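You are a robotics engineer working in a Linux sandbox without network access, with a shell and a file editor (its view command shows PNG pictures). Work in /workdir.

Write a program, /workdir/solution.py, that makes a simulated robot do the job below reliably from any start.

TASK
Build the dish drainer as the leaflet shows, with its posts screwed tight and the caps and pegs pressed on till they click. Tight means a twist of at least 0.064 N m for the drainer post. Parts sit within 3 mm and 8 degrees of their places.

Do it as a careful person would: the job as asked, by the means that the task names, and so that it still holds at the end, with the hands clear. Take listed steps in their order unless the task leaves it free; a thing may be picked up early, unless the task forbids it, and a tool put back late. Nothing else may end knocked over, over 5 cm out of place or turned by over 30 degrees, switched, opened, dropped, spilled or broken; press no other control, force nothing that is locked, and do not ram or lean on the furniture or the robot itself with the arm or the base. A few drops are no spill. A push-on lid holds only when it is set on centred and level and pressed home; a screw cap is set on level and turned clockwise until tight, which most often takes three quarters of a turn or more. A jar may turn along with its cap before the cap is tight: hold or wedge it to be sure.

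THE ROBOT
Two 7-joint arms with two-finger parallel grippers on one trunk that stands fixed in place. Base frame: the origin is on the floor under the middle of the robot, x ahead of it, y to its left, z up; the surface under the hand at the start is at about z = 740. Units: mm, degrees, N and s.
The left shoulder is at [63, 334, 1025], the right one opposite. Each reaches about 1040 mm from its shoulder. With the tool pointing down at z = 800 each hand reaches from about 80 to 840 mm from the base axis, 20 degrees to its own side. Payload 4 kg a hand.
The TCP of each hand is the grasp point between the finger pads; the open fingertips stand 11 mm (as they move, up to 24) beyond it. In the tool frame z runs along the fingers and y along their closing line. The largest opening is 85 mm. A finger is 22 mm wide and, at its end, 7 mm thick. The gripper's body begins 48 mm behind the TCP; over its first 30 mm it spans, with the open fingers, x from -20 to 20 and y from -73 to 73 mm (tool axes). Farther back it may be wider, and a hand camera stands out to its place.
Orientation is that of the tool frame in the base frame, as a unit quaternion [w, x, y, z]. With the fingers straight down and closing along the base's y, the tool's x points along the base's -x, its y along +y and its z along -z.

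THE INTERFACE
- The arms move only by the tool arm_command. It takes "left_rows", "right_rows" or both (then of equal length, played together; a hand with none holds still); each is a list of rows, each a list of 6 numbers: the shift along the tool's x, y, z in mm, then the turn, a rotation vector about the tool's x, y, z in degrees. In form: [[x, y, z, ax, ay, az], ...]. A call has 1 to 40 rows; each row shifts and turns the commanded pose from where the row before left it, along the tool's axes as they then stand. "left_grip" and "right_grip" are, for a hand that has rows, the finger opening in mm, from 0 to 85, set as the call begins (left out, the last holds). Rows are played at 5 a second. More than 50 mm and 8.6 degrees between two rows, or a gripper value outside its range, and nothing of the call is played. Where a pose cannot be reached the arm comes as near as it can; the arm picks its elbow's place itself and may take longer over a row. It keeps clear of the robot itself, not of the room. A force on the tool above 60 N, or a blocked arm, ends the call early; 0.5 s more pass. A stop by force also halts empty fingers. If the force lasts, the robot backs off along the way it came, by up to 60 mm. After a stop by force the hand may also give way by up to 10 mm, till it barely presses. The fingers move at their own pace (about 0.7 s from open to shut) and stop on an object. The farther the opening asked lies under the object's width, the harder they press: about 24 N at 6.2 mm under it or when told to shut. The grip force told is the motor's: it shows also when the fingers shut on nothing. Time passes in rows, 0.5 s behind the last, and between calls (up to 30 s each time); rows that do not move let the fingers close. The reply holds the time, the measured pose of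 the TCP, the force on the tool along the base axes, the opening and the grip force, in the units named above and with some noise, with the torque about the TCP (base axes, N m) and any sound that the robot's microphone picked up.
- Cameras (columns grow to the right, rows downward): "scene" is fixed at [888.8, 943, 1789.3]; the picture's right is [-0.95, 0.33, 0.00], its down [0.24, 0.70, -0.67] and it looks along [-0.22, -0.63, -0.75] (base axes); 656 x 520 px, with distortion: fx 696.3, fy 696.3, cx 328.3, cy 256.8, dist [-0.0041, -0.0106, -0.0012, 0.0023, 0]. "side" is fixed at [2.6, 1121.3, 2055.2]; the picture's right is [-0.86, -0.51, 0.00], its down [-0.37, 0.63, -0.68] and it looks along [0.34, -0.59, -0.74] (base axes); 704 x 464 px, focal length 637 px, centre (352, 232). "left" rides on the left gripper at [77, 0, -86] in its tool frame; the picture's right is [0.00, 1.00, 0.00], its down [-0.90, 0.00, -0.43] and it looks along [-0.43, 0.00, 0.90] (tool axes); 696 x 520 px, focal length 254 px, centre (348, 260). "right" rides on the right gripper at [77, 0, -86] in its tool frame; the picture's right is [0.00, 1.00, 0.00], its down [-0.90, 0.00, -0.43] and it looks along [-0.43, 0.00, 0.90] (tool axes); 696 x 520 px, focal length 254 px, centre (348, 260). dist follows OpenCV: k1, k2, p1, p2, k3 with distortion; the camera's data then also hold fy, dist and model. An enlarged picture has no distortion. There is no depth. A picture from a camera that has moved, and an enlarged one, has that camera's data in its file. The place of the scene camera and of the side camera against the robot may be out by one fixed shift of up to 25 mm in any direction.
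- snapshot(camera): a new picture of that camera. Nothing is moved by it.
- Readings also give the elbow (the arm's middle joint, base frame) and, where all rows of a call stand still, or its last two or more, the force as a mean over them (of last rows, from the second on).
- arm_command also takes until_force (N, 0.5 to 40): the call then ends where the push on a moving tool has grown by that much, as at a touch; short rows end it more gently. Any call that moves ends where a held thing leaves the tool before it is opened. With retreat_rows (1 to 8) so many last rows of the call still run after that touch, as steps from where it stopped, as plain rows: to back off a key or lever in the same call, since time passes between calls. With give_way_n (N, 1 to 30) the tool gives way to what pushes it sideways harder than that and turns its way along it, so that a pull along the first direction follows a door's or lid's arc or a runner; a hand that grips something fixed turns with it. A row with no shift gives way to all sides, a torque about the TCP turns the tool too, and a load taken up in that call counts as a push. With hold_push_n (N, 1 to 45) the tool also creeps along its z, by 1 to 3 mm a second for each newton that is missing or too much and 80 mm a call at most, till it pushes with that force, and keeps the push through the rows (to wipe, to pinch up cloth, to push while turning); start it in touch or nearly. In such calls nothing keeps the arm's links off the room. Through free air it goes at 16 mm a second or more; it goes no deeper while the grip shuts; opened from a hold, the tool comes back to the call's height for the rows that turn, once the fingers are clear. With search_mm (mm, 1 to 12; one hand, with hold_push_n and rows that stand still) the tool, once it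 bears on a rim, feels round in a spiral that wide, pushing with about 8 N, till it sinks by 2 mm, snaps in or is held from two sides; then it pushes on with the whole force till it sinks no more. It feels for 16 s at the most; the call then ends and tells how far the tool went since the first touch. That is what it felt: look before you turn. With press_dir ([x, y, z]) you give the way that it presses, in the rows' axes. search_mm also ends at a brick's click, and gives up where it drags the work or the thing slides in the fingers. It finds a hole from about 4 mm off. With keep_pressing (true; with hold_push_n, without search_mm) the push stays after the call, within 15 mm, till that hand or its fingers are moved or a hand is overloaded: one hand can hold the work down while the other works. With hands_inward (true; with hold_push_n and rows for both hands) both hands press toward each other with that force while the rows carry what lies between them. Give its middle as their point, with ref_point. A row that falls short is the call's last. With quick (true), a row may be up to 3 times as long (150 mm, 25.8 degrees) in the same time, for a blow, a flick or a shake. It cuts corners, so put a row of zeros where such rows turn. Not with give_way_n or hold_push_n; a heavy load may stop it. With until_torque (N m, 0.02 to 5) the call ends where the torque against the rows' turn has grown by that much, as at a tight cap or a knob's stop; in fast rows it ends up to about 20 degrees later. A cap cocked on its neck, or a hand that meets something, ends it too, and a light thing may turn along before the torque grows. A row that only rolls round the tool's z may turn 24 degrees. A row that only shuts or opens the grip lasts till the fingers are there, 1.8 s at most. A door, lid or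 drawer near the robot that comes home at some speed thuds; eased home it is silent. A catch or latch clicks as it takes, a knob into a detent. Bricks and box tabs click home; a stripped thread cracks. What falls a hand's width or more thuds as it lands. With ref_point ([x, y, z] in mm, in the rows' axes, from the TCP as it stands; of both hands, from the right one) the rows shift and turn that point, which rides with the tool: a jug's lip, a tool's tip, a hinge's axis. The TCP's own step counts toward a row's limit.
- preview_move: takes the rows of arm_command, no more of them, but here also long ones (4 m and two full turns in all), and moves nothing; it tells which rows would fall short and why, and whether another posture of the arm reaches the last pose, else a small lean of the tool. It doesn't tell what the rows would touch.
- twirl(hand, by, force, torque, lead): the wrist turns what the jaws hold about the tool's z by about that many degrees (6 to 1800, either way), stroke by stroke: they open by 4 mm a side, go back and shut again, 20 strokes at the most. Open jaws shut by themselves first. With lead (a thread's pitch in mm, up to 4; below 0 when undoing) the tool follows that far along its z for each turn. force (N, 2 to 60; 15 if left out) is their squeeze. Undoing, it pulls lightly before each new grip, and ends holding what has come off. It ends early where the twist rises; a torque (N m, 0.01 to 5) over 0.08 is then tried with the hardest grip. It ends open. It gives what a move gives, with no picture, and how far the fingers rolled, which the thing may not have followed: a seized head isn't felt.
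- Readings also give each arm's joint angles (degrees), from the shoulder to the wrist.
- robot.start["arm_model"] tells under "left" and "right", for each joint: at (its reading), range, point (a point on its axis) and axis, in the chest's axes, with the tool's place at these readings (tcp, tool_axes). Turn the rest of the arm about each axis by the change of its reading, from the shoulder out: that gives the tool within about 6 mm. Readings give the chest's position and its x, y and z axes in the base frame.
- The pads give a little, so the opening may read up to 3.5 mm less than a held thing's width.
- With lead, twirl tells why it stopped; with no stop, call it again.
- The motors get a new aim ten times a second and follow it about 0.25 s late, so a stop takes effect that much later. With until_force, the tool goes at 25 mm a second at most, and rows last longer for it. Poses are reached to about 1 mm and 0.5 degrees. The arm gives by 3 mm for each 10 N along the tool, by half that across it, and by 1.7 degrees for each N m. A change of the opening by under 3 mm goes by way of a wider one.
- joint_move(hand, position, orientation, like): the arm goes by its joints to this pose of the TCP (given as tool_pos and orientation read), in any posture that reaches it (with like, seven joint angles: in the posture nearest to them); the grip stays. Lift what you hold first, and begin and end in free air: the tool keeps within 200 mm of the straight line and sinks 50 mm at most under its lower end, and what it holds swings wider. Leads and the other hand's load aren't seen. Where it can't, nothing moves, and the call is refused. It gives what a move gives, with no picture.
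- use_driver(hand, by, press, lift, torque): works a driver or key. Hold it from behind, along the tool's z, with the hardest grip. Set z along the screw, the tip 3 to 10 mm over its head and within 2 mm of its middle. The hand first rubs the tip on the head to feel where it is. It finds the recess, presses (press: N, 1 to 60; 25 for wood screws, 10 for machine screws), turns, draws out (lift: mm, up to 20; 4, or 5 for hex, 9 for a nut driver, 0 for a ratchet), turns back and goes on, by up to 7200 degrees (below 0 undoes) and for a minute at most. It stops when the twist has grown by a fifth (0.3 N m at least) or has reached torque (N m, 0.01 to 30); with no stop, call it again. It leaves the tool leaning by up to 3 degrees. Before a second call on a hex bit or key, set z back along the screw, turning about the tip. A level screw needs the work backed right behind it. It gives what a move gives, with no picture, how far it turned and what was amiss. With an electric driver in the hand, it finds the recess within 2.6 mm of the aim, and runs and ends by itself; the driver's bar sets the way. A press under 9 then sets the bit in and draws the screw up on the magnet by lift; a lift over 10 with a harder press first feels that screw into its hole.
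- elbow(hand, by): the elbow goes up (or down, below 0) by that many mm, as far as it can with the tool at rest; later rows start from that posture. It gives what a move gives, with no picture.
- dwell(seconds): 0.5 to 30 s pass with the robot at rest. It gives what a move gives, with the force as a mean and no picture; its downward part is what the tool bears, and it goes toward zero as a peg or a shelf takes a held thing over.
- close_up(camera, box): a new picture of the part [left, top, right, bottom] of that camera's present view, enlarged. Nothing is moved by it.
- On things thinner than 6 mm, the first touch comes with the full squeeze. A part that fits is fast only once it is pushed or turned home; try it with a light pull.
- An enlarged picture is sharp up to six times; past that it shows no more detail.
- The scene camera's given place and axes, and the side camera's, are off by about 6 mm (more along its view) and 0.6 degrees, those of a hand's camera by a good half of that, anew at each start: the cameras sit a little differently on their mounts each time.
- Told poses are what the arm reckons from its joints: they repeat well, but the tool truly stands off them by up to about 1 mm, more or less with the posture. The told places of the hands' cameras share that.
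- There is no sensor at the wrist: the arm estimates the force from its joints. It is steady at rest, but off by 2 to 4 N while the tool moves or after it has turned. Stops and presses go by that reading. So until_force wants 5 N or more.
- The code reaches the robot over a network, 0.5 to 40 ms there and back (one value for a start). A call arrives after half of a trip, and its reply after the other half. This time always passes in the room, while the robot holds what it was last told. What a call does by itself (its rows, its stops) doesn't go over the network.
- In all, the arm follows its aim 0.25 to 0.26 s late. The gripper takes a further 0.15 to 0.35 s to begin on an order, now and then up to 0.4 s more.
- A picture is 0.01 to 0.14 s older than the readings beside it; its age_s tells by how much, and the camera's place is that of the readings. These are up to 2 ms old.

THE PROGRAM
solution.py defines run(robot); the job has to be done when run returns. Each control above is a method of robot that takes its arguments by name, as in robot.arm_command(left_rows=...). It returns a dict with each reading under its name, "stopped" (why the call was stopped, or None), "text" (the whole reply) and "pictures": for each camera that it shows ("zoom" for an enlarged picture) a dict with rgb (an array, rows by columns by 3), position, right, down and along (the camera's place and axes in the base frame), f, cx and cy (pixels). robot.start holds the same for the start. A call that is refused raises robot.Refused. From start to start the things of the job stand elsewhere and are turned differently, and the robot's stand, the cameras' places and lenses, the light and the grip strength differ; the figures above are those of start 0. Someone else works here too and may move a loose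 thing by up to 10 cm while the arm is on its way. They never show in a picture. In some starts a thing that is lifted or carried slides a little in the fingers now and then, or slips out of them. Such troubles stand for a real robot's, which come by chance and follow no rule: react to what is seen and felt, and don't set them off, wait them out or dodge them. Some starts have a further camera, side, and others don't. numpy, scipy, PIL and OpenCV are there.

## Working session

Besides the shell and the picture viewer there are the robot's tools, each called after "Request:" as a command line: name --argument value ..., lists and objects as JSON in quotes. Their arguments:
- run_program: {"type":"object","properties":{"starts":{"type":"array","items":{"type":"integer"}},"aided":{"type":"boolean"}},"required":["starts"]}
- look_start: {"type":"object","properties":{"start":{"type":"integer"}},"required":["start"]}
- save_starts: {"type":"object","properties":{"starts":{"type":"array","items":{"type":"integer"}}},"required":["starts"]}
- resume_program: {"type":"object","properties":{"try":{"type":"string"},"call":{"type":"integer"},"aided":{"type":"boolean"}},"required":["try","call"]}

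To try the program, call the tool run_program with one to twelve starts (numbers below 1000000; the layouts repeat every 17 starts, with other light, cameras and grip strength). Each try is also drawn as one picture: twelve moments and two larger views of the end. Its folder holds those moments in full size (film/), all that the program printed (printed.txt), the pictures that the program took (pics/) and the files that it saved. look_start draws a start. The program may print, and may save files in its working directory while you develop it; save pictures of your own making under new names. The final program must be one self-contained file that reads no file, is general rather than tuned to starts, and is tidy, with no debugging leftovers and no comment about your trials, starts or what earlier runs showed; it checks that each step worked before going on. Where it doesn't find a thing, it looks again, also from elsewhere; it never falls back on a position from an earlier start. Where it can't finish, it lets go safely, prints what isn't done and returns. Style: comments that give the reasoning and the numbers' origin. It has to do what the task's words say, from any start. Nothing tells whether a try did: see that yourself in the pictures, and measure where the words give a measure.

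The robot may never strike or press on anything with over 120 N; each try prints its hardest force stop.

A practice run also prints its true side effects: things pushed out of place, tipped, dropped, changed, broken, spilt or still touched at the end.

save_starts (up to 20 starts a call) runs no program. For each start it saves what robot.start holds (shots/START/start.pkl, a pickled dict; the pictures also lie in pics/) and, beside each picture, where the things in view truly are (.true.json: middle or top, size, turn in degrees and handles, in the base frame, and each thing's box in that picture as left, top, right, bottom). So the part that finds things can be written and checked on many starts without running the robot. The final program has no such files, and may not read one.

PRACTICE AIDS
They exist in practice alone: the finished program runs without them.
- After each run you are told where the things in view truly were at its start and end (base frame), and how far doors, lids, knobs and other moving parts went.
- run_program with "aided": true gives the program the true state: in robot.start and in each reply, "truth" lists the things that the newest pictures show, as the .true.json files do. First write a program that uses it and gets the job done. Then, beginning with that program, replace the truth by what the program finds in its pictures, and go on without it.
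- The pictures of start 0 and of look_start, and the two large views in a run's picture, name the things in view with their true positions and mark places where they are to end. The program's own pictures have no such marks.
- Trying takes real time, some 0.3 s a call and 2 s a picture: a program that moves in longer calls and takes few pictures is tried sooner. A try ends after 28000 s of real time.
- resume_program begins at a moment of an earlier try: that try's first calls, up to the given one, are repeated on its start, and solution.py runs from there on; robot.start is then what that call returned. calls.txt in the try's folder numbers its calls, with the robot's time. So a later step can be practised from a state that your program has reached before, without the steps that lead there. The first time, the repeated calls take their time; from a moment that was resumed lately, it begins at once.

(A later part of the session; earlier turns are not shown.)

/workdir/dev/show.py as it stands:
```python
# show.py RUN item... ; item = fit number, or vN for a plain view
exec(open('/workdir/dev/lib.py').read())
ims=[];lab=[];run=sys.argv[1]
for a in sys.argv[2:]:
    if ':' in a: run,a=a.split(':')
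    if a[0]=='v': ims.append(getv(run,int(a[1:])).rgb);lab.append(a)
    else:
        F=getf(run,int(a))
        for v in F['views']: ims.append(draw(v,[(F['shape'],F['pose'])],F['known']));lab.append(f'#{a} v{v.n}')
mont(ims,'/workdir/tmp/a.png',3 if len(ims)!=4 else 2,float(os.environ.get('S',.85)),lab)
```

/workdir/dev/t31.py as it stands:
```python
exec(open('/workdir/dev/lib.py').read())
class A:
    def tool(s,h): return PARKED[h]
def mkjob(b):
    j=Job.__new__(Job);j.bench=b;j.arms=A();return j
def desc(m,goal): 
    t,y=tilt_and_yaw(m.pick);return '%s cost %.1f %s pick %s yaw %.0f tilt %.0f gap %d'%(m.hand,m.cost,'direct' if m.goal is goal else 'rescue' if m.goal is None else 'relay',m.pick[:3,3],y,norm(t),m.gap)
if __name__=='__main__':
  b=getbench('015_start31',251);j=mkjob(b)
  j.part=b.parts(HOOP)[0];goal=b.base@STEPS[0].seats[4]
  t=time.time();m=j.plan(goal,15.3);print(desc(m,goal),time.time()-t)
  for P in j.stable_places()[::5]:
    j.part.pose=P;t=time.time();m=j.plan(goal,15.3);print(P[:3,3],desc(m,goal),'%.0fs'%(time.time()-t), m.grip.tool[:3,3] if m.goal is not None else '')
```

```bash
cd /workdir; cat dev/mc2.py; echo ------; cat dev/hooks.py; ls -la tmp/mc20*; ls runs | tail -20
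```

```text
# planner Monte Carlo: parts that have rolled against the tray's wall or the leaflet.  mc2.py SEED N shape...
exec(open('/workdir/dev/t31.py').read().split("if __name__")[0])
g=np.random.default_rng(int(sys.argv[1]));N=int(sys.argv[2])
RUNS=[r.split('/')[-2] for r in sorted(glob.glob('/workdir/runs/01[78]*/'))]
def settle(shape,terrain,T0):
    pts=shape_points(shape);mid=pose(shape.centre(T0));t=np.zeros(2)
    for step in (3,3,3,1,1):
        c=t+step*np.array([(0,0),(1,0),(-1,0),(0,1),(0,-1),(1,1),(-1,-1),(1,-1),(-1,1)])
        Ts=mid@pose(turn=np.c_[c,np.zeros(9)])@inverse(mid)@T0
        z=-terrain.clearance(Ts,pts);k=z.argmin();t=c[k]
    return raised(Ts[k],z[k])
FAILS=[];done=0
while done<N:
    run=RUNS[g.integers(len(RUNS))];b=getbench(run);j=mkjob(b)
    shape=SH[g.choice(sys.argv[3:])];stop=None
    for step in STEPS:
        seats=b.S['seats'][step.shape.name]
        stop=g.integers(len(seats)) if step.shape is shape else 99
        for k,seat in enumerate(seats):
            goal=b.base@seat;ps=b.parts(step.shape)
            if not ps: continue
            part=min(ps,key=lambda e:norm(e.centre-goal[:3,3]))
            if k==stop: break
            b.loose.remove(part);b.fitted.append((step.shape,seat))
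        if step.shape is shape: break
    if part.shape is not shape: continue
    ter=b.terrain(part);r={POST:7,PEG:9.4,CAP:9.8}[shape];mode=g.choice(['out','leaf','in'],p=[.45,.3,.25])
    if mode=='leaf': F=b.leaflet@pose((-r*.58-2.5,g.uniform(-200,200),0))@spin(90)
    else:
        k=g.choice(4,p=[.3,.2,.3,.2]);h,l=((110,160),(160,110))[k%2]
        F=b.base@spin(90*k)@pose((g.uniform(-l,l)*(1 if mode=='out' else .6),h+r+2.5 if mode=='out' else h-5-r-2.5,0))
    rest=shape.rests[1][0];T0=F@spin(g.choice([0,180])+(g.uniform(0,360) if shape is CAP else 0))@pose(shape.centre(rest)*(-1,-1,0))@rest
    T=settle(shape,ter,T0)
    if shape.centre(T)[2]>TABLE+r+(17 if mode=='in' else 12) or not b.table[cell_of(shape.centre(T))] or norm(shape.centre(T)-goal[:3,3])>300: continue
    done+=1;part.pose=T;j.part=part;first=part.pose.copy();out=[];t=time.time()
    try:
        for _ in range(5):
            m=j.plan(goal,step.entry)
            if m is None:
                p=j.plan_push()
                if p is None: out.append('FAIL');break
                out.append('%s%s'%('drag' if len(p)>3 and p[3] else 'push',p[2][:2,3].round()));part.pose=p[2]@part.pose;continue
            out.append('direct%.0f'%m.cost if m.goal is goal else 'rescue%.0f'%m.cost if m.goal is None else 'relay%.0f'%m.cost);break
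        else: out.append('LOOP')
    except Setback: out.append('FAIL')
    if out[-1] in('FAIL','NOPLACE','LOOP'):
        part.pose=first;H=b.terrain().heights;i,jj=cell_of(part.centre);r=80
        im=cv2.applyColorMap(np.uint8(np.clip(np.sqrt(np.maximum(H-TABLE,0))*20,0,255)),cv2.COLORMAP_VIRIDIS);im=cv2.copyMakeBorder(im,r,r,r,r,cv2.BORDER_CONSTANT)[i:i+2*r,jj:jj+2*r][::-1,::-1]
        im=cv2.resize(im,None,fx=1.5,fy=1.5,interpolation=cv2.INTER_NEAREST);cv2.circle(im,(120,120),2,(0,0,255),-1);cv2.putText(im,'%d %s %s %s'%(len(FAILS)+1,run[9:],shape.name,mode),(5,20),0,.55,(255,255,255));FAILS.append(im)
        pickle.dump((run,stop,shape.name,first,[(p.shape.name,p.pose) for p in b.loose if p is not part],[(a.name,T) for a,T in b.fitted],goal),open('/workdir/tmp/fail%s_%d.pkl'%(sys.argv[1],len(FAILS)),'wb'))
        FF=FAILS+[FAILS[0]*0]*(-len(FAILS)%6);cv2.imwrite('/workdir/tmp/mc%s.png'%sys.argv[1],np.vstack([np.hstack(FF[k:k+6]) for k in range(0,len(FF),6)]))
    print(run[4:],shape.name,mode,stop,shape.centre(first).round(),'base',moved(inverse(b.base),[shape.centre(first)])[0,:2].round(),' '.join(out),'%.0fs'%(time.time()-t),flush=True)
------


# ======== DEV HOOKS
import pickle, os, time, sys, json, traceback, inspect, gzip
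np.set_printoptions(precision=1, suppress=True, linewidth=200)
class D: n=0; t=0; pic=0; job=None; fit=0; views=[]; quiet=0; t0=time.time(); takes={}
LOG=open('log.txt','w',buffering=1)
def log(*a): _print('%4d %6.1f'%(D.n,D.t),*a,file=LOG)
_print=print
def print(*a,**k): _print(*a,**k);log('PRINT',*a)
def ps(T): return '%s %s'%(T[:3,3],turn_of(T))
def tl(T):
    t,y=tilt_and_yaw(T);return '%s y%.0f t%s'%(T[:3,3],y,t[:2].round())
class Rob:
    def __init__(s,r): s.r=r;s.start=r.start;s.Refused=r.Refused
    def __getattr__(s,name):
        def f(**k):
            r=getattr(s.r,name)(**k);D.n+=1
            if name not in('snapshot','close_up'):
                D.t=r['t'];h=k.get('hand') or ('left' if 'left_rows' in k else 'right')
                ex=[l for l in r['text'].split('\n') if not l.startswith(('left_','right_','chest','t:')) and 'joints allow' not in l]
                w,x,y,z=r[h+'_orientation'];T=pose(r[h+'_tool_pos'],Rotation.from_quat([x,y,z,w]).as_rotvec(degrees=True))
                st=[fr.function for fr in inspect.stack(0)[2:9] if fr.function not in('ask','call','play','follow')][:2]
                log(h[0],'/'.join(st),len(k.get(h+'_rows',[])) or name,{a:b for a,b in k.items() if a in('hold_push_n','search_mm',h+'_grip')} or '',tl(T),'F',r[h+'_contact_force'],'w',r[h+'_gripper_width'],r[h+'_finger_force'],'j7 %.0f ey %.0f j1 %.0f'%(r[h+'_joint angles'][6],r[h+'_elbow'][1],r[h+'_joint angles'][0]),'!! '+' | '.join(ex) if ex else '')
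            elif 'heard' in r['text']: log('picture !!',r['text'][-80:])
            return r
        return f
_look=Arms.look
def look(s,hand,points=None):
    v=_look(s,hand,points);v.n=D.n;v.hand=hand
    os.makedirs('v',exist_ok=True)
    pickle.dump(v.__dict__|{'lens':v.lens.__dict__,'signs':None},open('v/%04d.pkl'%D.n,'wb'))
    log('look',hand,'f%.0f'%v.focal);return v
Arms.look=look
SH={s.name:s for s in (BASE,HOOP,POST,CAP,PEG,CUP,SHELF,LEAFLET)}
_fit=fit
def fit(shape,guess,views,spread,axes=None,known=()):
    f=_fit(shape,guess,views,spread,axes,known);who=inspect.stack(0)[1].function
    if who=='<genexpr>': who='slid'
    if who not in('find','find_drainer','refit_cap'):
        D.fit+=1;d=shape.centre(f.pose)-shape.centre(guess);r=turn_of(f.pose@inverse(guess))
        if axes is not None: d,r=d@axes[:3,:3],r@axes[:3,:3]
        log('  fit#%d'%D.fit,who,shape.name,[v.n for v in views],'a%.2f n%d'%(f.agreement,f.count),'c',shape.centre(f.pose),'lean %.1f'%lean_of(f.pose),'d',d,r)
        os.makedirs('f',exist_ok=True)
        pickle.dump(dict(shape=shape.name,marks=shape.marks if shape.name not in SH else None,screens=shape.screens,guess=guess,views=[(v.n,v.told,v.hand_pieces[8:],v.lens.error) for v in views],spread=spread,axes=axes,known=[k.astype(np.float32) for k in known],pose=f.pose),open('f/%04d.pkl'%D.fit,'wb'))
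    return f
def fs(shape,f): return 'a%.2f n%d c%s lean %.0f'%(f.agreement,f.count,shape.centre(f.pose),lean_of(f.pose))
_find=find
def find(shape,views,table,area,known,wanted,heights=None):
    t=time.time();fallen=heights is not None;r=_find(shape,views,table,area,known,wanted,heights)
    log('  find',shape.name,fallen,[v.n for v in views][:4],'%.0fs'%(time.time()-t),' | '.join(fs(shape,f) for f in r));return r
find.__name__='find'
def wrap(cls,name,show):
    old=getattr(cls,name)
    def new(s,*a,**k):
        t=time.time();r=old(s,*a,**k);log('  >',name,show(s,r,*a,**k),'%.0fs'%(time.time()-t) if name=='plan' else '');return r
    setattr(cls,name,new)
wrap(Bench,'examine',lambda s,r,p:'%s %s c%s lean %.0f yaw %.0f'%(r,p.shape.name,p.centre,lean_of(p.pose),yaw_of(p.pose)))
wrap(Bench,'find_drainer',lambda s,r,*a:'%s %s'%(r,r and ps(s.base)))
wrap(Job,'plan_push',lambda s,m:m and (m[0],tl(m[1]),m[2][:3,3]))
wrap(Job,'plan',lambda s,m,goal,entry:m and (m.hand,round(m.cost,1),m.goal is goal or ('RESCUE' if m.goal is None else ps(m.goal)),tl(m.pick),ps(inverse(s.part.pose)@m.pick),m.gap))
wrap(Job,'sits',lambda s,r,seat,T,h=4:'%s %s %s'%(inspect.stack(0)[2].function,r,np.array(s.miss(seat,T))))
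def state(j):
    b=j.bench
    return dict(n=D.n,table=b.table,ground=b.ground,base=b.base,leaflet=b.leaflet,loose=[(p.shape.name,p.pose) for p in b.loose],fitted=[(s.name,T) for s,T in b.fitted],lenses={h:l.__dict__ for h,l in j.arms.lenses.items()},clicks=j.arms.clicks,seats={k.name:v for k,v in j.seats.items()})
def restore(j,S):
    b=j.bench;b.table,b.ground,b.base,b.leaflet=S['table'],S['ground'],S['base'],S['leaflet'];D.n=S['n']
    b.loose=[Part(SH[n],T) for n,T in S['loose']];b.fitted=[(SH[n],T) for n,T in S['fitted']];j.clicks=j.arms.clicks=S.get('clicks',0)
    for h in HANDS: j.arms.lenses[h].__dict__.update(S['lenses'][h])
    D.skip=len(b.fitted);j.prepare=lambda:None;j.seats={SH[k]:v for k,v in S['seats'].items()} if 'seats' in S else {t.shape:t.seats for t in STEPS}
D.skip=0
_install=Job.install
class Stop(BaseException): pass
def install(s,step,seat):
    D.number=seat
    if D.skip: D.skip-=1;return
    pickle.dump(state(s),gzip.open('state%04d.gz'%D.n,'wb'))
    log('==== install',step.shape.name,len(s.bench.fitted),'real %.0f'%(time.time()-D.t0))
    if not s.bench.fitted: log('parts',*['\n      %s %s lean %.0f'%(p.shape.name,p.centre,lean_of(p.pose)) for p in s.bench.loose],'\n base',ps(s.bench.base),'leaflet',ps(s.bench.leaflet),[ps(l.error) for l in s.arms.lenses.values()])
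    if len(s.bench.fitted)>=CFG.get('stop',99): raise Stop
    if step.shape.name in CFG.get('omit',()): return
    if CFG.get('flip')==len(s.bench.fitted):
        CFG['flip']=None
        for h in HANDS:
            s.bench.move(h,PARKED[h]);n=s.arms.now;J=n[h+'_joint angles'];log('flip from',J)
            s.arms.call('joint_move',hand=h,position=n[h+'_tool_pos'],orientation=n[h+'_orientation'],like=[150,-5,-170,J[3],0,J[5],J[6]]);log('flipped',s.arms.now[h+'_joint angles'])
    return _install(s,step,seat)
Job.install=install
_take=Job.take
D.pending=D.frac=None;D.dropped=[]
def take(s,move):
    _take(s,move);key=(s.part.shape.name,D.number)
    if list(CFG.get('drop',{}).get(key[0],())).count(D.number)>D.dropped.count(key):
        D.dropped.append(key);g=np.random.default_rng([int(abs(s.tool[0,3]*1000)),CFG.get('seed',0)]);D.frac=g.uniform(*CFG.get('frac',(0.05,1)))
Job.take=take
_travel=Arms.travel
def travel(s,hand,way,terrain,opening=None,load=None):
    if load is not None and D.frac is not None:
        D.pending=int(D.frac*(len(rows_through(flight(hand,way,terrain,round(s.opening(hand)),load),LADEN))+1));D.frac=None
    return _travel(s,hand,way,terrain,opening,load)
Arms.travel=travel
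_follow=Arms.follow
def follow(s,hand,poses,pace,opening=None,rest=0):
    j=D.job
    if D.pending is not None and j.bench.busy==hand:
        rows=rows_through(np.array([s.tool(hand),*poses]),pace)
        if len(rows)>D.pending:
            k,D.pending=D.pending,None
            if k: s.play(hand,rows[:k])
            log('DROP',j.part.shape.name,'at',j.part.shape.centre(s.tool(hand)@j.held))
            s.play(hand,rows[k:k+4],j.width+7);s.set_fingers(hand,0)
            raise Setback('injected drop')
        D.pending-=len(rows)
    return _follow(s,hand,poses,pace,opening,rest)
Arms.follow=follow
_let=Job.let_go
def let_go(s): D.pending=D.frac=None;_let(s)
Job.let_go=let_go
_persist=Job.persist
def persist(s,action):
    def act():
        try: action()
        except (ValueError,cv2.error): print('FAULT',traceback.format_exc()[-700:]);raise
    r=_persist(s,act)
    if not r and CFG.get('goon'): print('GAVE UP, going on');return True
    return r
Job.persist=persist
_init=Job.__init__
def init(s,robot):
    _init(s,Rob(robot));D.job=s
    for k,v in enumerate(CFG.get('variants',())):
        try: os.close(os.open('/workdir/tmp/claim_%s_%d'%(CFG['tag'],k),os.O_CREAT|os.O_EXCL))
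        except OSError: continue
        CFG.update(v);break
    log('CFG',{k:v for k,v in CFG.items() if k!='variants'})
    if CFG.get('resume'): restore(s,pickle.load(gzip.open(CFG['resume'])))
Job.__init__=init
_run=run
def run(robot):
    try: _run(robot)
    except Stop: pass
    except Exception: _print(traceback.format_exc()[-900:]);log(traceback.format_exc())
    print('end t %.0f real %.0f calls %d'%(D.t,time.time()-D.t0,D.n))
-rw-r--r-- 1 agent agent 299343 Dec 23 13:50 tmp/mc201.png
-rw-r--r-- 1 agent agent   6462 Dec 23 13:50 tmp/mc201.txt
-rw-r--r-- 1 agent agent 362011 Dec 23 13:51 tmp/mc202.png
-rw-r--r-- 1 agent agent   6170 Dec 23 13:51 tmp/mc202.txt
016_start18
016_start23
016_start31
016_start50
017_start2
017_start5
017_start8
017_start9
018_start1
018_start12
018_start13
018_start15
018_start34
018_start37
018_start38
018_start41
018_start44
018_start45
018_start48
018_start6
```

View /workdir/tmp/mc201.png

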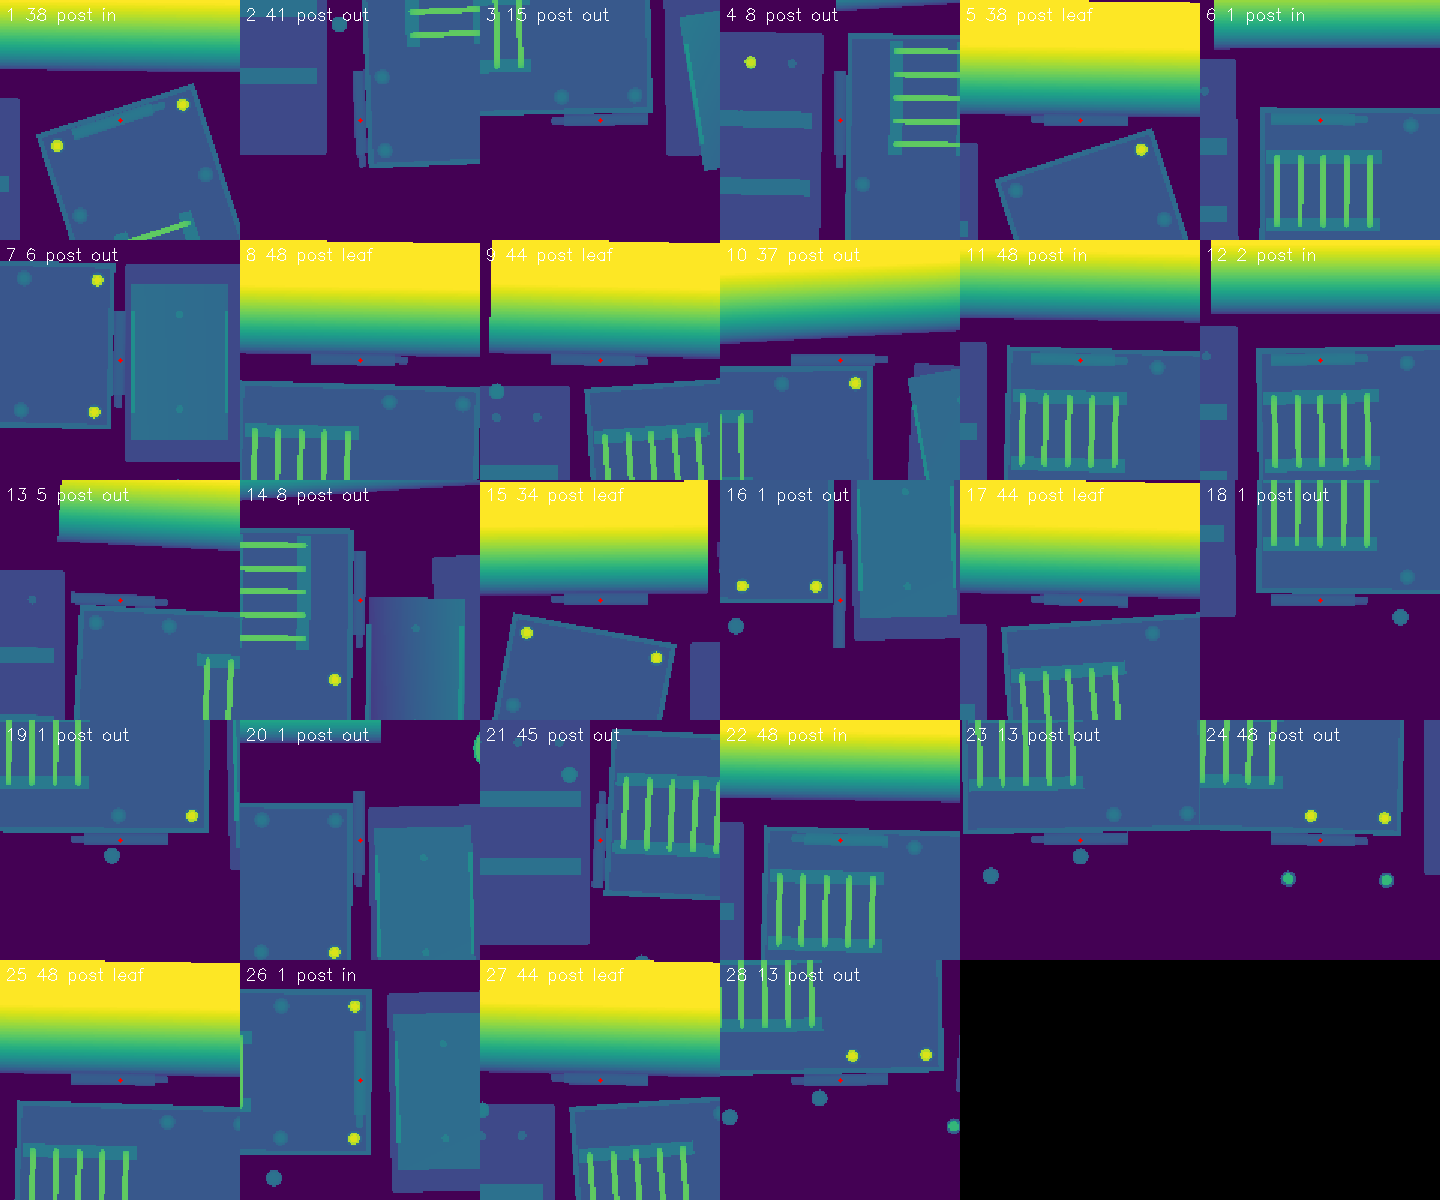

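```bash
cd /workdir; cat tmp/mc201.txt | grep -E "FAIL|LOOP"; echo; cat dev/t31.py | head -40; grep -n "Setback\|PRINT" runs/018_start44/log.txt | head -30
```

```text
start38 post in 2 [536. -15. 759.] base [146.  -1.] FAIL 1s
start41 post out 1 [303. 221. 747.] base [  94. -119.] push[48. 15.] push[24. -5.] push[25.  1.] push[-25.  -1.] push[25.  1.] LOOP 6s
start15 post out 0 [420. -53. 747.] base [  90. -119.] push[ -6. -24.] FAIL 3s
start8 post out 0 [502. 233. 747.] base [ -46. -119.] push[24.  6.] push[25. -0.] push[25. -0.] push[-24.  -6.] push[25. -0.] LOOP 5s
start38 post leaf 1 [595. -18. 748.] base [201. -21.] push[ -7. -24.] push[ -0. -25.] push[ -0. -25.] push[-6. 24.] push[  6. -24.] LOOP 7s
start1 post in 1 [612. -50. 759.] base [-82.  96.] FAIL 1s
start6 post out 2 [ 418. -150.  748.] base [170. -17.] FAIL 1s
start48 post leaf 0 [ 642. -122.  747.] base [ -1. 143.] push[-6. 24.] push[-6. 24.] push[ 0. 25.] push[ 0. 25.] push[ 0. 25.] LOOP 5s
start44 post leaf 3 [751.  23. 748.] base [-137.  147.] push[ -7. -24.] push[ -7. -24.] push[ -1. -25.] push[ -1. -25.] push[ -1. -25.] LOOP 5s
start37 post out 2 [ 544. -173.  747.] base [117. 120.] push[ 6. 24.] push[  0. -50.] push[  0. -25.] push[ 6. 24.] push[  0. -25.] LOOP 6s
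start48 post in 3 [596. -58. 759.] base [-65.  96.] push[ 1. 25.] FAIL 3s
start2 post in 1 [546. 146. 759.] base [-76.  96.] FAIL 1s
start5 post out 0 [541. -22. 747.] base [ 108. -120.] FAIL 2s
start8 post out 2 [520.  -6. 747.] base [-67. 120.] push[-25.   0.] push[-25.   0.] push[-25.   0.] push[-25.   0.] FAIL 7s
start34 post leaf 3 [801. -36. 747.] base [201.   2.] FAIL 1s
start1 post out 3 [ 411. -300.  747.] base [ 170. -105.] push[25. -0.] push[24. -7.] push[24. -7.] FAIL 4s
start44 post leaf 3 [749. -60. 748.] base [-55. 139.] FAIL 1s
start1 post out 2 [397. -54. 747.] base [ -76. -120.] push[-13. -48.] push[  6. -24.] push[ -7. -24.] push[  6. -24.] push[ -7. -24.] LOOP 6s
start1 post out 2 [ 396. -172.  747.] base [  41. -120.] push[-13. -48.] push[ 7. 24.] push[ -7. -24.] push[ 7. 24.] push[ -7. -24.] LOOP 6s
start1 post out 1 [ 579. -301.  747.] base [170.  64.] push[-25.   0.] push[-25.   0.] FAIL 3s
start45 post out 3 [496. 153. 747.] base [-170.  -36.] push[-25.   1.] FAIL 2s
start48 post in 2 [596. -63. 759.] base [-59.  95.] push[ -1. -25.] push[  6. -24.] FAIL 4s
start13 post out 0 [381. -20. 747.] base [  -6. -120.] push[-12. -49.] push[ 6. 24.] push[ -6. -24.] push[ 6. 24.] push[ -6. -24.] LOOP 6s
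start48 post out 3 [ 378. -168.  747.] base [  52. -120.] push[ -1. -25.] FAIL 3s
start48 post leaf 1 [642. -99. 747.] base [-25. 143.] push[ 0. 25.] push[ -0. -25.] push[ 0. 25.] push[ -0. -25.] push[ 0. 25.] LOOP 6s
start1 post in 2 [ 506. -277.  759.] base [146.  -9.] FAIL 1s
start44 post leaf 1 [751.   5. 747.] base [-118.  146.] push[ -1. -25.] push[ -1. -25.] FAIL 3s
start13 post out 3 [381. -48. 747.] base [  21. -120.] push[ -6. -24.] push[-7. 24.] push[-1. 50.] push[-0. 25.] push[  0. -25.] LOOP 5s

exec(open('/workdir/dev/lib.py').read())
class A:
    def tool(s,h): return PARKED[h]
def mkjob(b):
    j=Job.__new__(Job);j.bench=b;j.arms=A();return j
def desc(m,goal): 
    t,y=tilt_and_yaw(m.pick);return '%s cost %.1f %s pick %s yaw %.0f tilt %.0f gap %d'%(m.hand,m.cost,'direct' if m.goal is goal else 'rescue' if m.goal is None else 'relay',m.pick[:3,3],y,norm(t),m.gap)
if __name__=='__main__':
  b=getbench('015_start31',251);j=mkjob(b)
  j.part=b.parts(HOOP)[0];goal=b.base@STEPS[0].seats[4]
  t=time.time();m=j.plan(goal,15.3);print(desc(m,goal),time.time()-t)
  for P in j.stable_places()[::5]:
    j.part.pose=P;t=time.time();m=j.plan(goal,15.3);print(P[:3,3],desc(m,goal),'%.0fs'%(time.time()-t), m.grip.tool[:3,3] if m.goal is not None else '')
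503: 338  454.2 PRINT Setback: the right hand stopped in row 18 (right hand): the held thing left the tool; the commanded pose is now the measured one.
554: 375  509.8 PRINT Setback: the post did not stay as it was set down.
596: 403  550.7 PRINT Setback: the fingers can't get at the post.
617: 415  565.8 PRINT Setback: the fingers can't get at the post.
863: 583  881.6 PRINT Setback: the post did not stay as it was set down.
885: 595  899.6 PRINT Setback: the fingers can't get at the post.
962: 650  987.1 PRINT Setback: the post did not stay as it was set down.
1003: 677 1027.5 PRINT Setback: the post did not stay as it was set down.
1048: 705 1069.9 PRINT Setback: the fingers can't get at the post.
1072: 717 1086.9 PRINT Setback: the fingers can't get at the post.
1077: 721 1096.6 PRINT Not done: post 4, shelf 1, cap 1, cap 2, cap 3, cap 4, peg 1, peg 2, cup 1, making sure of the clicks.
1078: 721 1096.6 PRINT end t 1097 real 1802 calls 721
```

```bash
cd /workdir; python3 dev/lg.py 018_start44 495 640 | cut -c1-220 | head -150; ls runs/018_start44 runs/018_start44/film
```

```text
497  fit#135 examine post [494, 497] a0.95 n85 c [675.2 271.8 811.8] lean 0.4 d [0.3 -0.2 -0.1] [-0.4 0.1 0.2]
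497  > examine True post c[675.2 271.8 811.8] lean 0 yaw -56
497  > sits install False [468.4 -10.5 0. ]
497  > plan ('left', (2.7), True, '[673.9 270.9 858.6] y-146 t[6. -8.]', '[0. -1.6 110.8] [-122. -122. -10.7]', 20) 0s
500  fit#136 take post [500] a0.86 n39 c [674.9 272.1 811.8] lean 0.3 d [-0.3 0.3 -0. ] [-0.2 0.1 0. ]
501 l lower/take 12 [674.1 271.8 859.5] y-146 t[6. -8.] F [1.4, 3.4, -1.4] w 34.0 0.1
502 l set_fingers/take 1 {'left_grip': 0.0} [674. 271.8 859.5] y-146 t[6. -8.] F [1.0, 2.5, -1.6] w 14.0 41.2
503 l take/take 5 [673.4 272.3 882.4] y-146 t[6. -8.] F [0.9, 1.9, -2.7] w 14.0 41.0
511 r mind_elbow/travel elbow [569.4 -411.6 962.2] y-180 t[36. 0.] F [3.9, 2.7, -1.2] w 84.9 0.0 !! right hand out of reach, approached as far as the arm can: row 1
515  fit#139 look_at_held post [514, 515] a0.86 n62 c [531.2 -173.5 855.3] lean 0.9 d [-0.2 -0. 0.8] [0.1 0.5 -0.2]
517 l lower/insert 7 [529.6 -173.4 872.5] y169 t[-2. -9.] F [-2.1, 1.2, 2.7] w 14.0 41.2
518 l press/insert 10 {'hold_push_n': 8} [529.6 -173.4 872.5] y169 t[-2. -9.] F [-4.4, 2.0, 6.9] w 14.0 40.7
521  fit#142 look_at_held post [520, 521] a0.70 n52 c [530.2 -173.6 820.1] lean 0.5 d [-0.4 0.2 3.9] [-0.2 0.7 -0.1]
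521  fit#146 slid post [520, 521] a0.89 n65 c [530.3 -173.8 824.7] lean 0.3 d [-7.1 0.4 -1.4] [0.1 -11.7 -0.3] (+)
521  > sits insert True [0.7 2.9 0.3]
522 l set_fingers/let_go 1 {'left_grip': 28.0} [529.5 -173.3 872.5] y169 t[-2. -10.] F [-1.6, -0.9, 0.0] w 28.3 0.2
528 l lower/screw 9 [530.2 -173.6 872.6] y-120 t[-0. -0.] F [-1.4, -0.5, -1.1] w 28.3 0.1
530 l set_fingers/wind 1 {'left_grip': 9.0} [530.4 -173.9 869.1] y-120 t[0. 0.] F [-1.0, 1.0, -1.3] w 14.0 15.6
531 l wind/screw 14 [530.8 -173.6 868.6] y20 t[-0. 0.] F [3.2, -2.9, -1.5] w 14.0 16.0
532 l set_fingers/wind 1 {'left_grip': 28.0} [530.7 -173.6 868.6] y20 t[-0. 0.] F [2.7, -3.0, -1.5] w 28.1 0.0
533 l wind/screw 15 [530.2 -173.7 869.2] y-120 t[-0. 0.] F [-1.0, 1.5, -0.6] w 28.1 0.1
534 l set_fingers/wind 1 {'left_grip': 9.0} [530.3 -173.8 869.2] y-120 t[-0. 0.] F [-0.2, 1.0, -0.9] w 14.0 19.3
535 l wind/screw 14 [530.8 -173.5 868.7] y20 t[0. -0.] F [3.4, -3.4, -3.8] w 14.0 19.2
536 l set_fingers/wind 1 {'left_grip': 28.0} [530.7 -173.4 868.5] y20 t[0. -0.] F [2.6, -3.0, -0.5] w 27.6 0.1
537 l wind/screw 15 [529.7 -173.5 869.8] y-120 t[-0. 0.] F [-0.3, -0.8, 0.0] w 27.6 0.1
538 l set_fingers/wind 1 {'left_grip': 9.0} [530.2 -173.6 869.9] y-120 t[-0. 0.] F [-1.1, -0.9, -0.3] w 14.0 18.5
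539 l wind/screw 14 [530.7 -173.5 869.4] y20 t[-0. -0.] F [2.4, -2.2, -0.7] w 14.0 19.1
540 l set_fingers/wind 1 {'left_grip': 28.0} [529.7 -174. 869.5] y20 t[-0. -0.] F [2.3, -1.1, -1.0] w 28.1 0.1
541 l wind/screw 15 [530.6 -173.4 869.3] y-120 t[-0. 0.] F [-1.9, 0.7, -1.4] w 28.1 0.0
542 l set_fingers/wind 1 {'left_grip': 9.0} [530.4 -173.3 869.3] y-120 t[-0. 0.] F [-1.3, 0.4, -1.6] w 13.6 18.3
543 l wind/screw 14 [530.3 -173.4 868.8] y20 t[-0. 0.] F [0.9, -2.9, 0.2] w 13.6 19.2
544 l set_fingers/wind 1 {'left_grip': 28.0} [530.7 -173.5 869.5] y20 t[-0. 0.] F [2.3, -2.6, -1.3] w 28.1 0.0
545 l wind/screw 15 [530.7 -173.3 868.5] y-120 t[0. -0.] F [-0.7, -0.4, -0.9] w 28.1 0.0
546 l set_fingers/wind 1 {'left_grip': 9.0} [530.5 -173.1 868.5] y-120 t[0. -0.] F [-0.7, -0.3, -0.3] w 14.0 18.9
547 l wind/screw 14 [532.2 -173. 868. ] y20 t[0. -0.] F [4.4, -1.8, -1.1] w 14.0 19.3
548 l set_fingers/wind 1 {'left_grip': 28.0} [530.9 -173.1 869. ] y20 t[0. -0.] F [1.5, -3.3, 0.0] w 28.1 0.0
549 l wind/screw 15 [529.9 -173.6 868.6] y-120 t[-0. 0.] F [0.6, -0.6, -1.7] w 28.1 0.0
550 l set_fingers/wind 1 {'left_grip': 9.0} [530.1 -173.8 868.7] y-120 t[-0. 0.] F [0.3, -0.1, -1.7] w 14.0 18.8
551 l wind/screw 14 [530.8 -173.6 868.8] y20 t[-0. 0.] F [2.0, -1.0, -1.4] w 14.0 19.2
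552 l set_fingers/wind 1 {'left_grip': 28.0} [530.8 -173.7 868.9] y20 t[-0. 0.] F [3.6, -2.7, -1.5] w 28.1 0.1
553 l screw/install 10 [529.8 -173.9 868.9] y160 t[0. -0.] F [-1.6, 1.5, -0.4] w 28.1 0.1
554 l screw/install twirl [529.9 -173.5 868.6] y158 t[-0. -0.] F [-1.2, -0.4, 0.1] w 21.2 0.2 !! fingers rolled: 1.0 | strokes: 2 | stopped: the twist at the wrist rose to the torque asked for
558  fit#160 confirm post [557, 558] a0.92 n103 c [530.2 -173.7 821.2] lean 0.0 d [-0.1 0.7 -0.8] [-0. 0. -0.1]
558  > sits confirm True [0.7 -0.8 0. ]
558 ==== install post 8 real 1452
567  fit#161 examine post [564, 567] a0.73 n150 c [733.4 -132.9 741.4] lean 87.6 d [1.4 1.4 -5.6] [-2.5 0.9 0.2]
567  find post True [564, 567] 4s a0.78 n133 c[733.3 -133.6 759.4] lean 90 | a0.71 n144 c[732.1 -117. 740.8] lean 93 | a0.70 n141 c[733.8 -137.7 741.6] lean 88 | a0.69 n130 c[735. -155.1 743.2] lean 87 | a0.64 n94 c[735.
567  > examine True post c[733.3 -133.6 759.4] lean 90 yaw 95
567  > sits install False [48.8 1.4 90. ]
567  > plan None 1s
567  > plan_push ('right', '[727.1 -53.6 780.5] y-175 t[2. -20.]', array([7.9, -99.7, 0. ]))
573 r lower/push 7 [726.7 -52.9 780.9] y-176 t[2. -20.] F [0.7, 0.5, -0.8] w 0.0 32.7
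574 r push/bring 21 [734.8 -153.2 780.9] y-176 t[2. -20.] F [1.7, 0.0, -0.2] w 0.0 32.9
583  fit#162 examine post [579, 583] a0.47 n83 c [740.7 -226.7 758.3] lean 89.5 d [-0.7 7.3 -1.1] [0.6 -0.4 0.2]
583  find post True [579, 583] 3s a0.70 n83 c[671.6 -273.1 754.9] lean 90 | a0.46 n53 c[736.7 -159. 812. ] lean 14
583  > examine False post c[741.4 -233.9 759.4] lean 90 yaw 95
583 PRINT Setback: the post did not stay as it was set down.
583 ==== install post 8 real 1504
589  fit#163 examine post [586, 589] a0.48 n87 c [741. -227. 757.8] lean 89.6 d [-0.5 7. -1.6] [0.4 -0.1 0.1]
589  find post True [586, 589] 3s a0.80 n39 c[716.8 -267.8 784.6] lean 170 | a0.57 n64 c[739. -179.4 814.7] lean 15 | a0.77 n33 c[715.3 -264.1 813.7] lean 8 | a0.54 n54 c[693.2 -285. 741. ] lean 90 | a0.43 n20 c[723.8 -2
589  > examine True post c[716.8 -267.8 803.5] lean 170 yaw -70
595  fit#164 examine post [592, 595] a0.93 n48 c [714. -258.6 799.5] lean 178.8 d [-2.8 9.2 -4. ] [8.2 3.1 -0.5]
595  > examine True post c[714. -258.6 804. ] lean 179 yaw -77
595  > sits install False [96.5 110. 178.8]
595  > plan None 1s
595  > plan_push None
595 PRINT Setback: the fingers can't get at the post.
595 ==== install post 8 real 1529
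601  fit#165 examine post [598, 601] a0.57 n13 c [712.6 -260.1 802.8] lean 177.8 d [-1.3 -1.5 -1.2] [-0.8 1.1 -0.2]
601  find post True [598, 601] 3s a0.50 n64 c[723.6 -222.5 763. ] lean 93 | a0.50 n51 c[718.7 -191.7 831.6] lean 24 | a0.54 n28 c[723.4 -256.7 779.9] lean 164
601  > examine False post c[714. -258.6 804. ] lean 179 yaw -77
610  find post True [604, 607, 610] 5s a0.74 n142 c[733.7 -134.2 745.5] lean 90 | a0.69 n133 c[732.3 -116.4 745.5] lean 90 | a0.57 n107 c[729.6 -198.5 760. ] lean 91 | a0.56 n108 c[735.4 -149.8 742.8] lean 93 | a0.53 n99
616  fit#166 examine post [613, 616] a0.70 n149 c [733.1 -133. 741.5] lean 87.5 d [-0.5 1.2 -4. ] [-2.7 -0.4 -0. ]
616  find post True [613, 616] 4s a0.76 n139 c[734.4 -147.6 759.2] lean 90 | a0.72 n151 c[731.9 -117.9 741.3] lean 93 | a0.71 n152 c[733.1 -133. 742.1] lean 87 | a0.61 n114 c[735.6 -165.9 744.1] lean 87 | a0.50 n98 c[723
616  > examine True post c[733. -129.7 759.2] lean 90 yaw 95
622  fit#167 examine post [619, 622] a0.43 n83 c [723.7 -130. 759. ] lean 91.5 d [-9.3 -0.4 -0.2] [-1.4 -0.6 -0.1]
622  find post True [619, 622] 4s a0.75 n137 c[732. -119.3 759.5] lean 90 | a0.76 n130 c[734.5 -150.7 759.6] lean 90 | a0.72 n141 c[731.8 -116.8 741.7] lean 94 | a0.69 n132 c[734. -145.8 742.9] lean 86 | a0.43 n89 c[724.
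622  > examine True post c[733.4 -137.2 759.6] lean 90 yaw 95
622  > sits install False [90.5 1.4 89.9]
622  > plan None 1s
622  > plan_push ('right', '[730.9 -55.2 779.9] y-175 t[1. -10.]', array([2. , -24.9, 0. ]))
627 r lower/push 7 [730.7 -54.8 779.5] y-175 t[1. -10.] F [-0.2, 0.2, 2.7] w 0.0 29.9
628 r push/bring 6 [732.7 -80.4 779.9] y-175 t[1. -10.] F [2.1, -0.1, -2.0] w 0.0 30.1
636  fit#168 examine post [633, 636] a0.84 n149 c [735.2 -159.3 757.7] lean 89.9 d [-0.3 3.6 -2.3] [0.2 -2.1 0. ]
636  > examine True post c[733.7 -141.3 757.6] lean 90 yaw 95
636  > plan None 1s
636  > plan_push ('right', '[727.5 -61.3 778.7] y-175 t[2. -20.]', array([7.9, -99.7, 0. ]))
runs/018_start44:
calls.txt
f
film
film.png
log.txt
pics
printed.txt
solution.py
state0074.gz
state0108.gz
state0141.gz
state0178.gz
state0215.gz
state0250.gz
state0320.gz
state0338.gz
state0375.gz
state0403.gz
state0415.gz
state0491.gz
state0558.gz
state0583.gz
state0595.gz
state0650.gz
state0677.gz
state0705.gz
v

runs/018_start44/film:
00_0s.png
01_40s.png
02_78s.png
03_131s.png
04_185s.png
05_256s.png
06_363s.png
07_509s.png
08_708s.png
09_830s.png
10_978s.png
11_1097s.png
```

```bash
cd /workdir; S=.8 python3 dev/show.py 018_start44 v564 v567 v579 v583; cat runs/018_start44/printed.txt | tail -40 | cut -c1-250
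```

```text
Setback: the right hand stopped in row 18 (right hand): the held thing left the tool; the commanded pose is now the measured one.
Setback: the post did not stay as it was set down.
Setback: the fingers can't get at the post.
Setback: the fingers can't get at the post.
Setback: the post did not stay as it was set down.
Setback: the fingers can't get at the post.
Setback: the post did not stay as it was set down.
Setback: the post did not stay as it was set down.
Setback: the fingers can't get at the post.
Setback: the fingers can't get at the post.
Not done: post 4, shelf 1, cap 1, cap 2, cap 3, cap 4, peg 1, peg 2, cup 1, making sure of the clicks.
end t 1097 real 1802 calls 721
```

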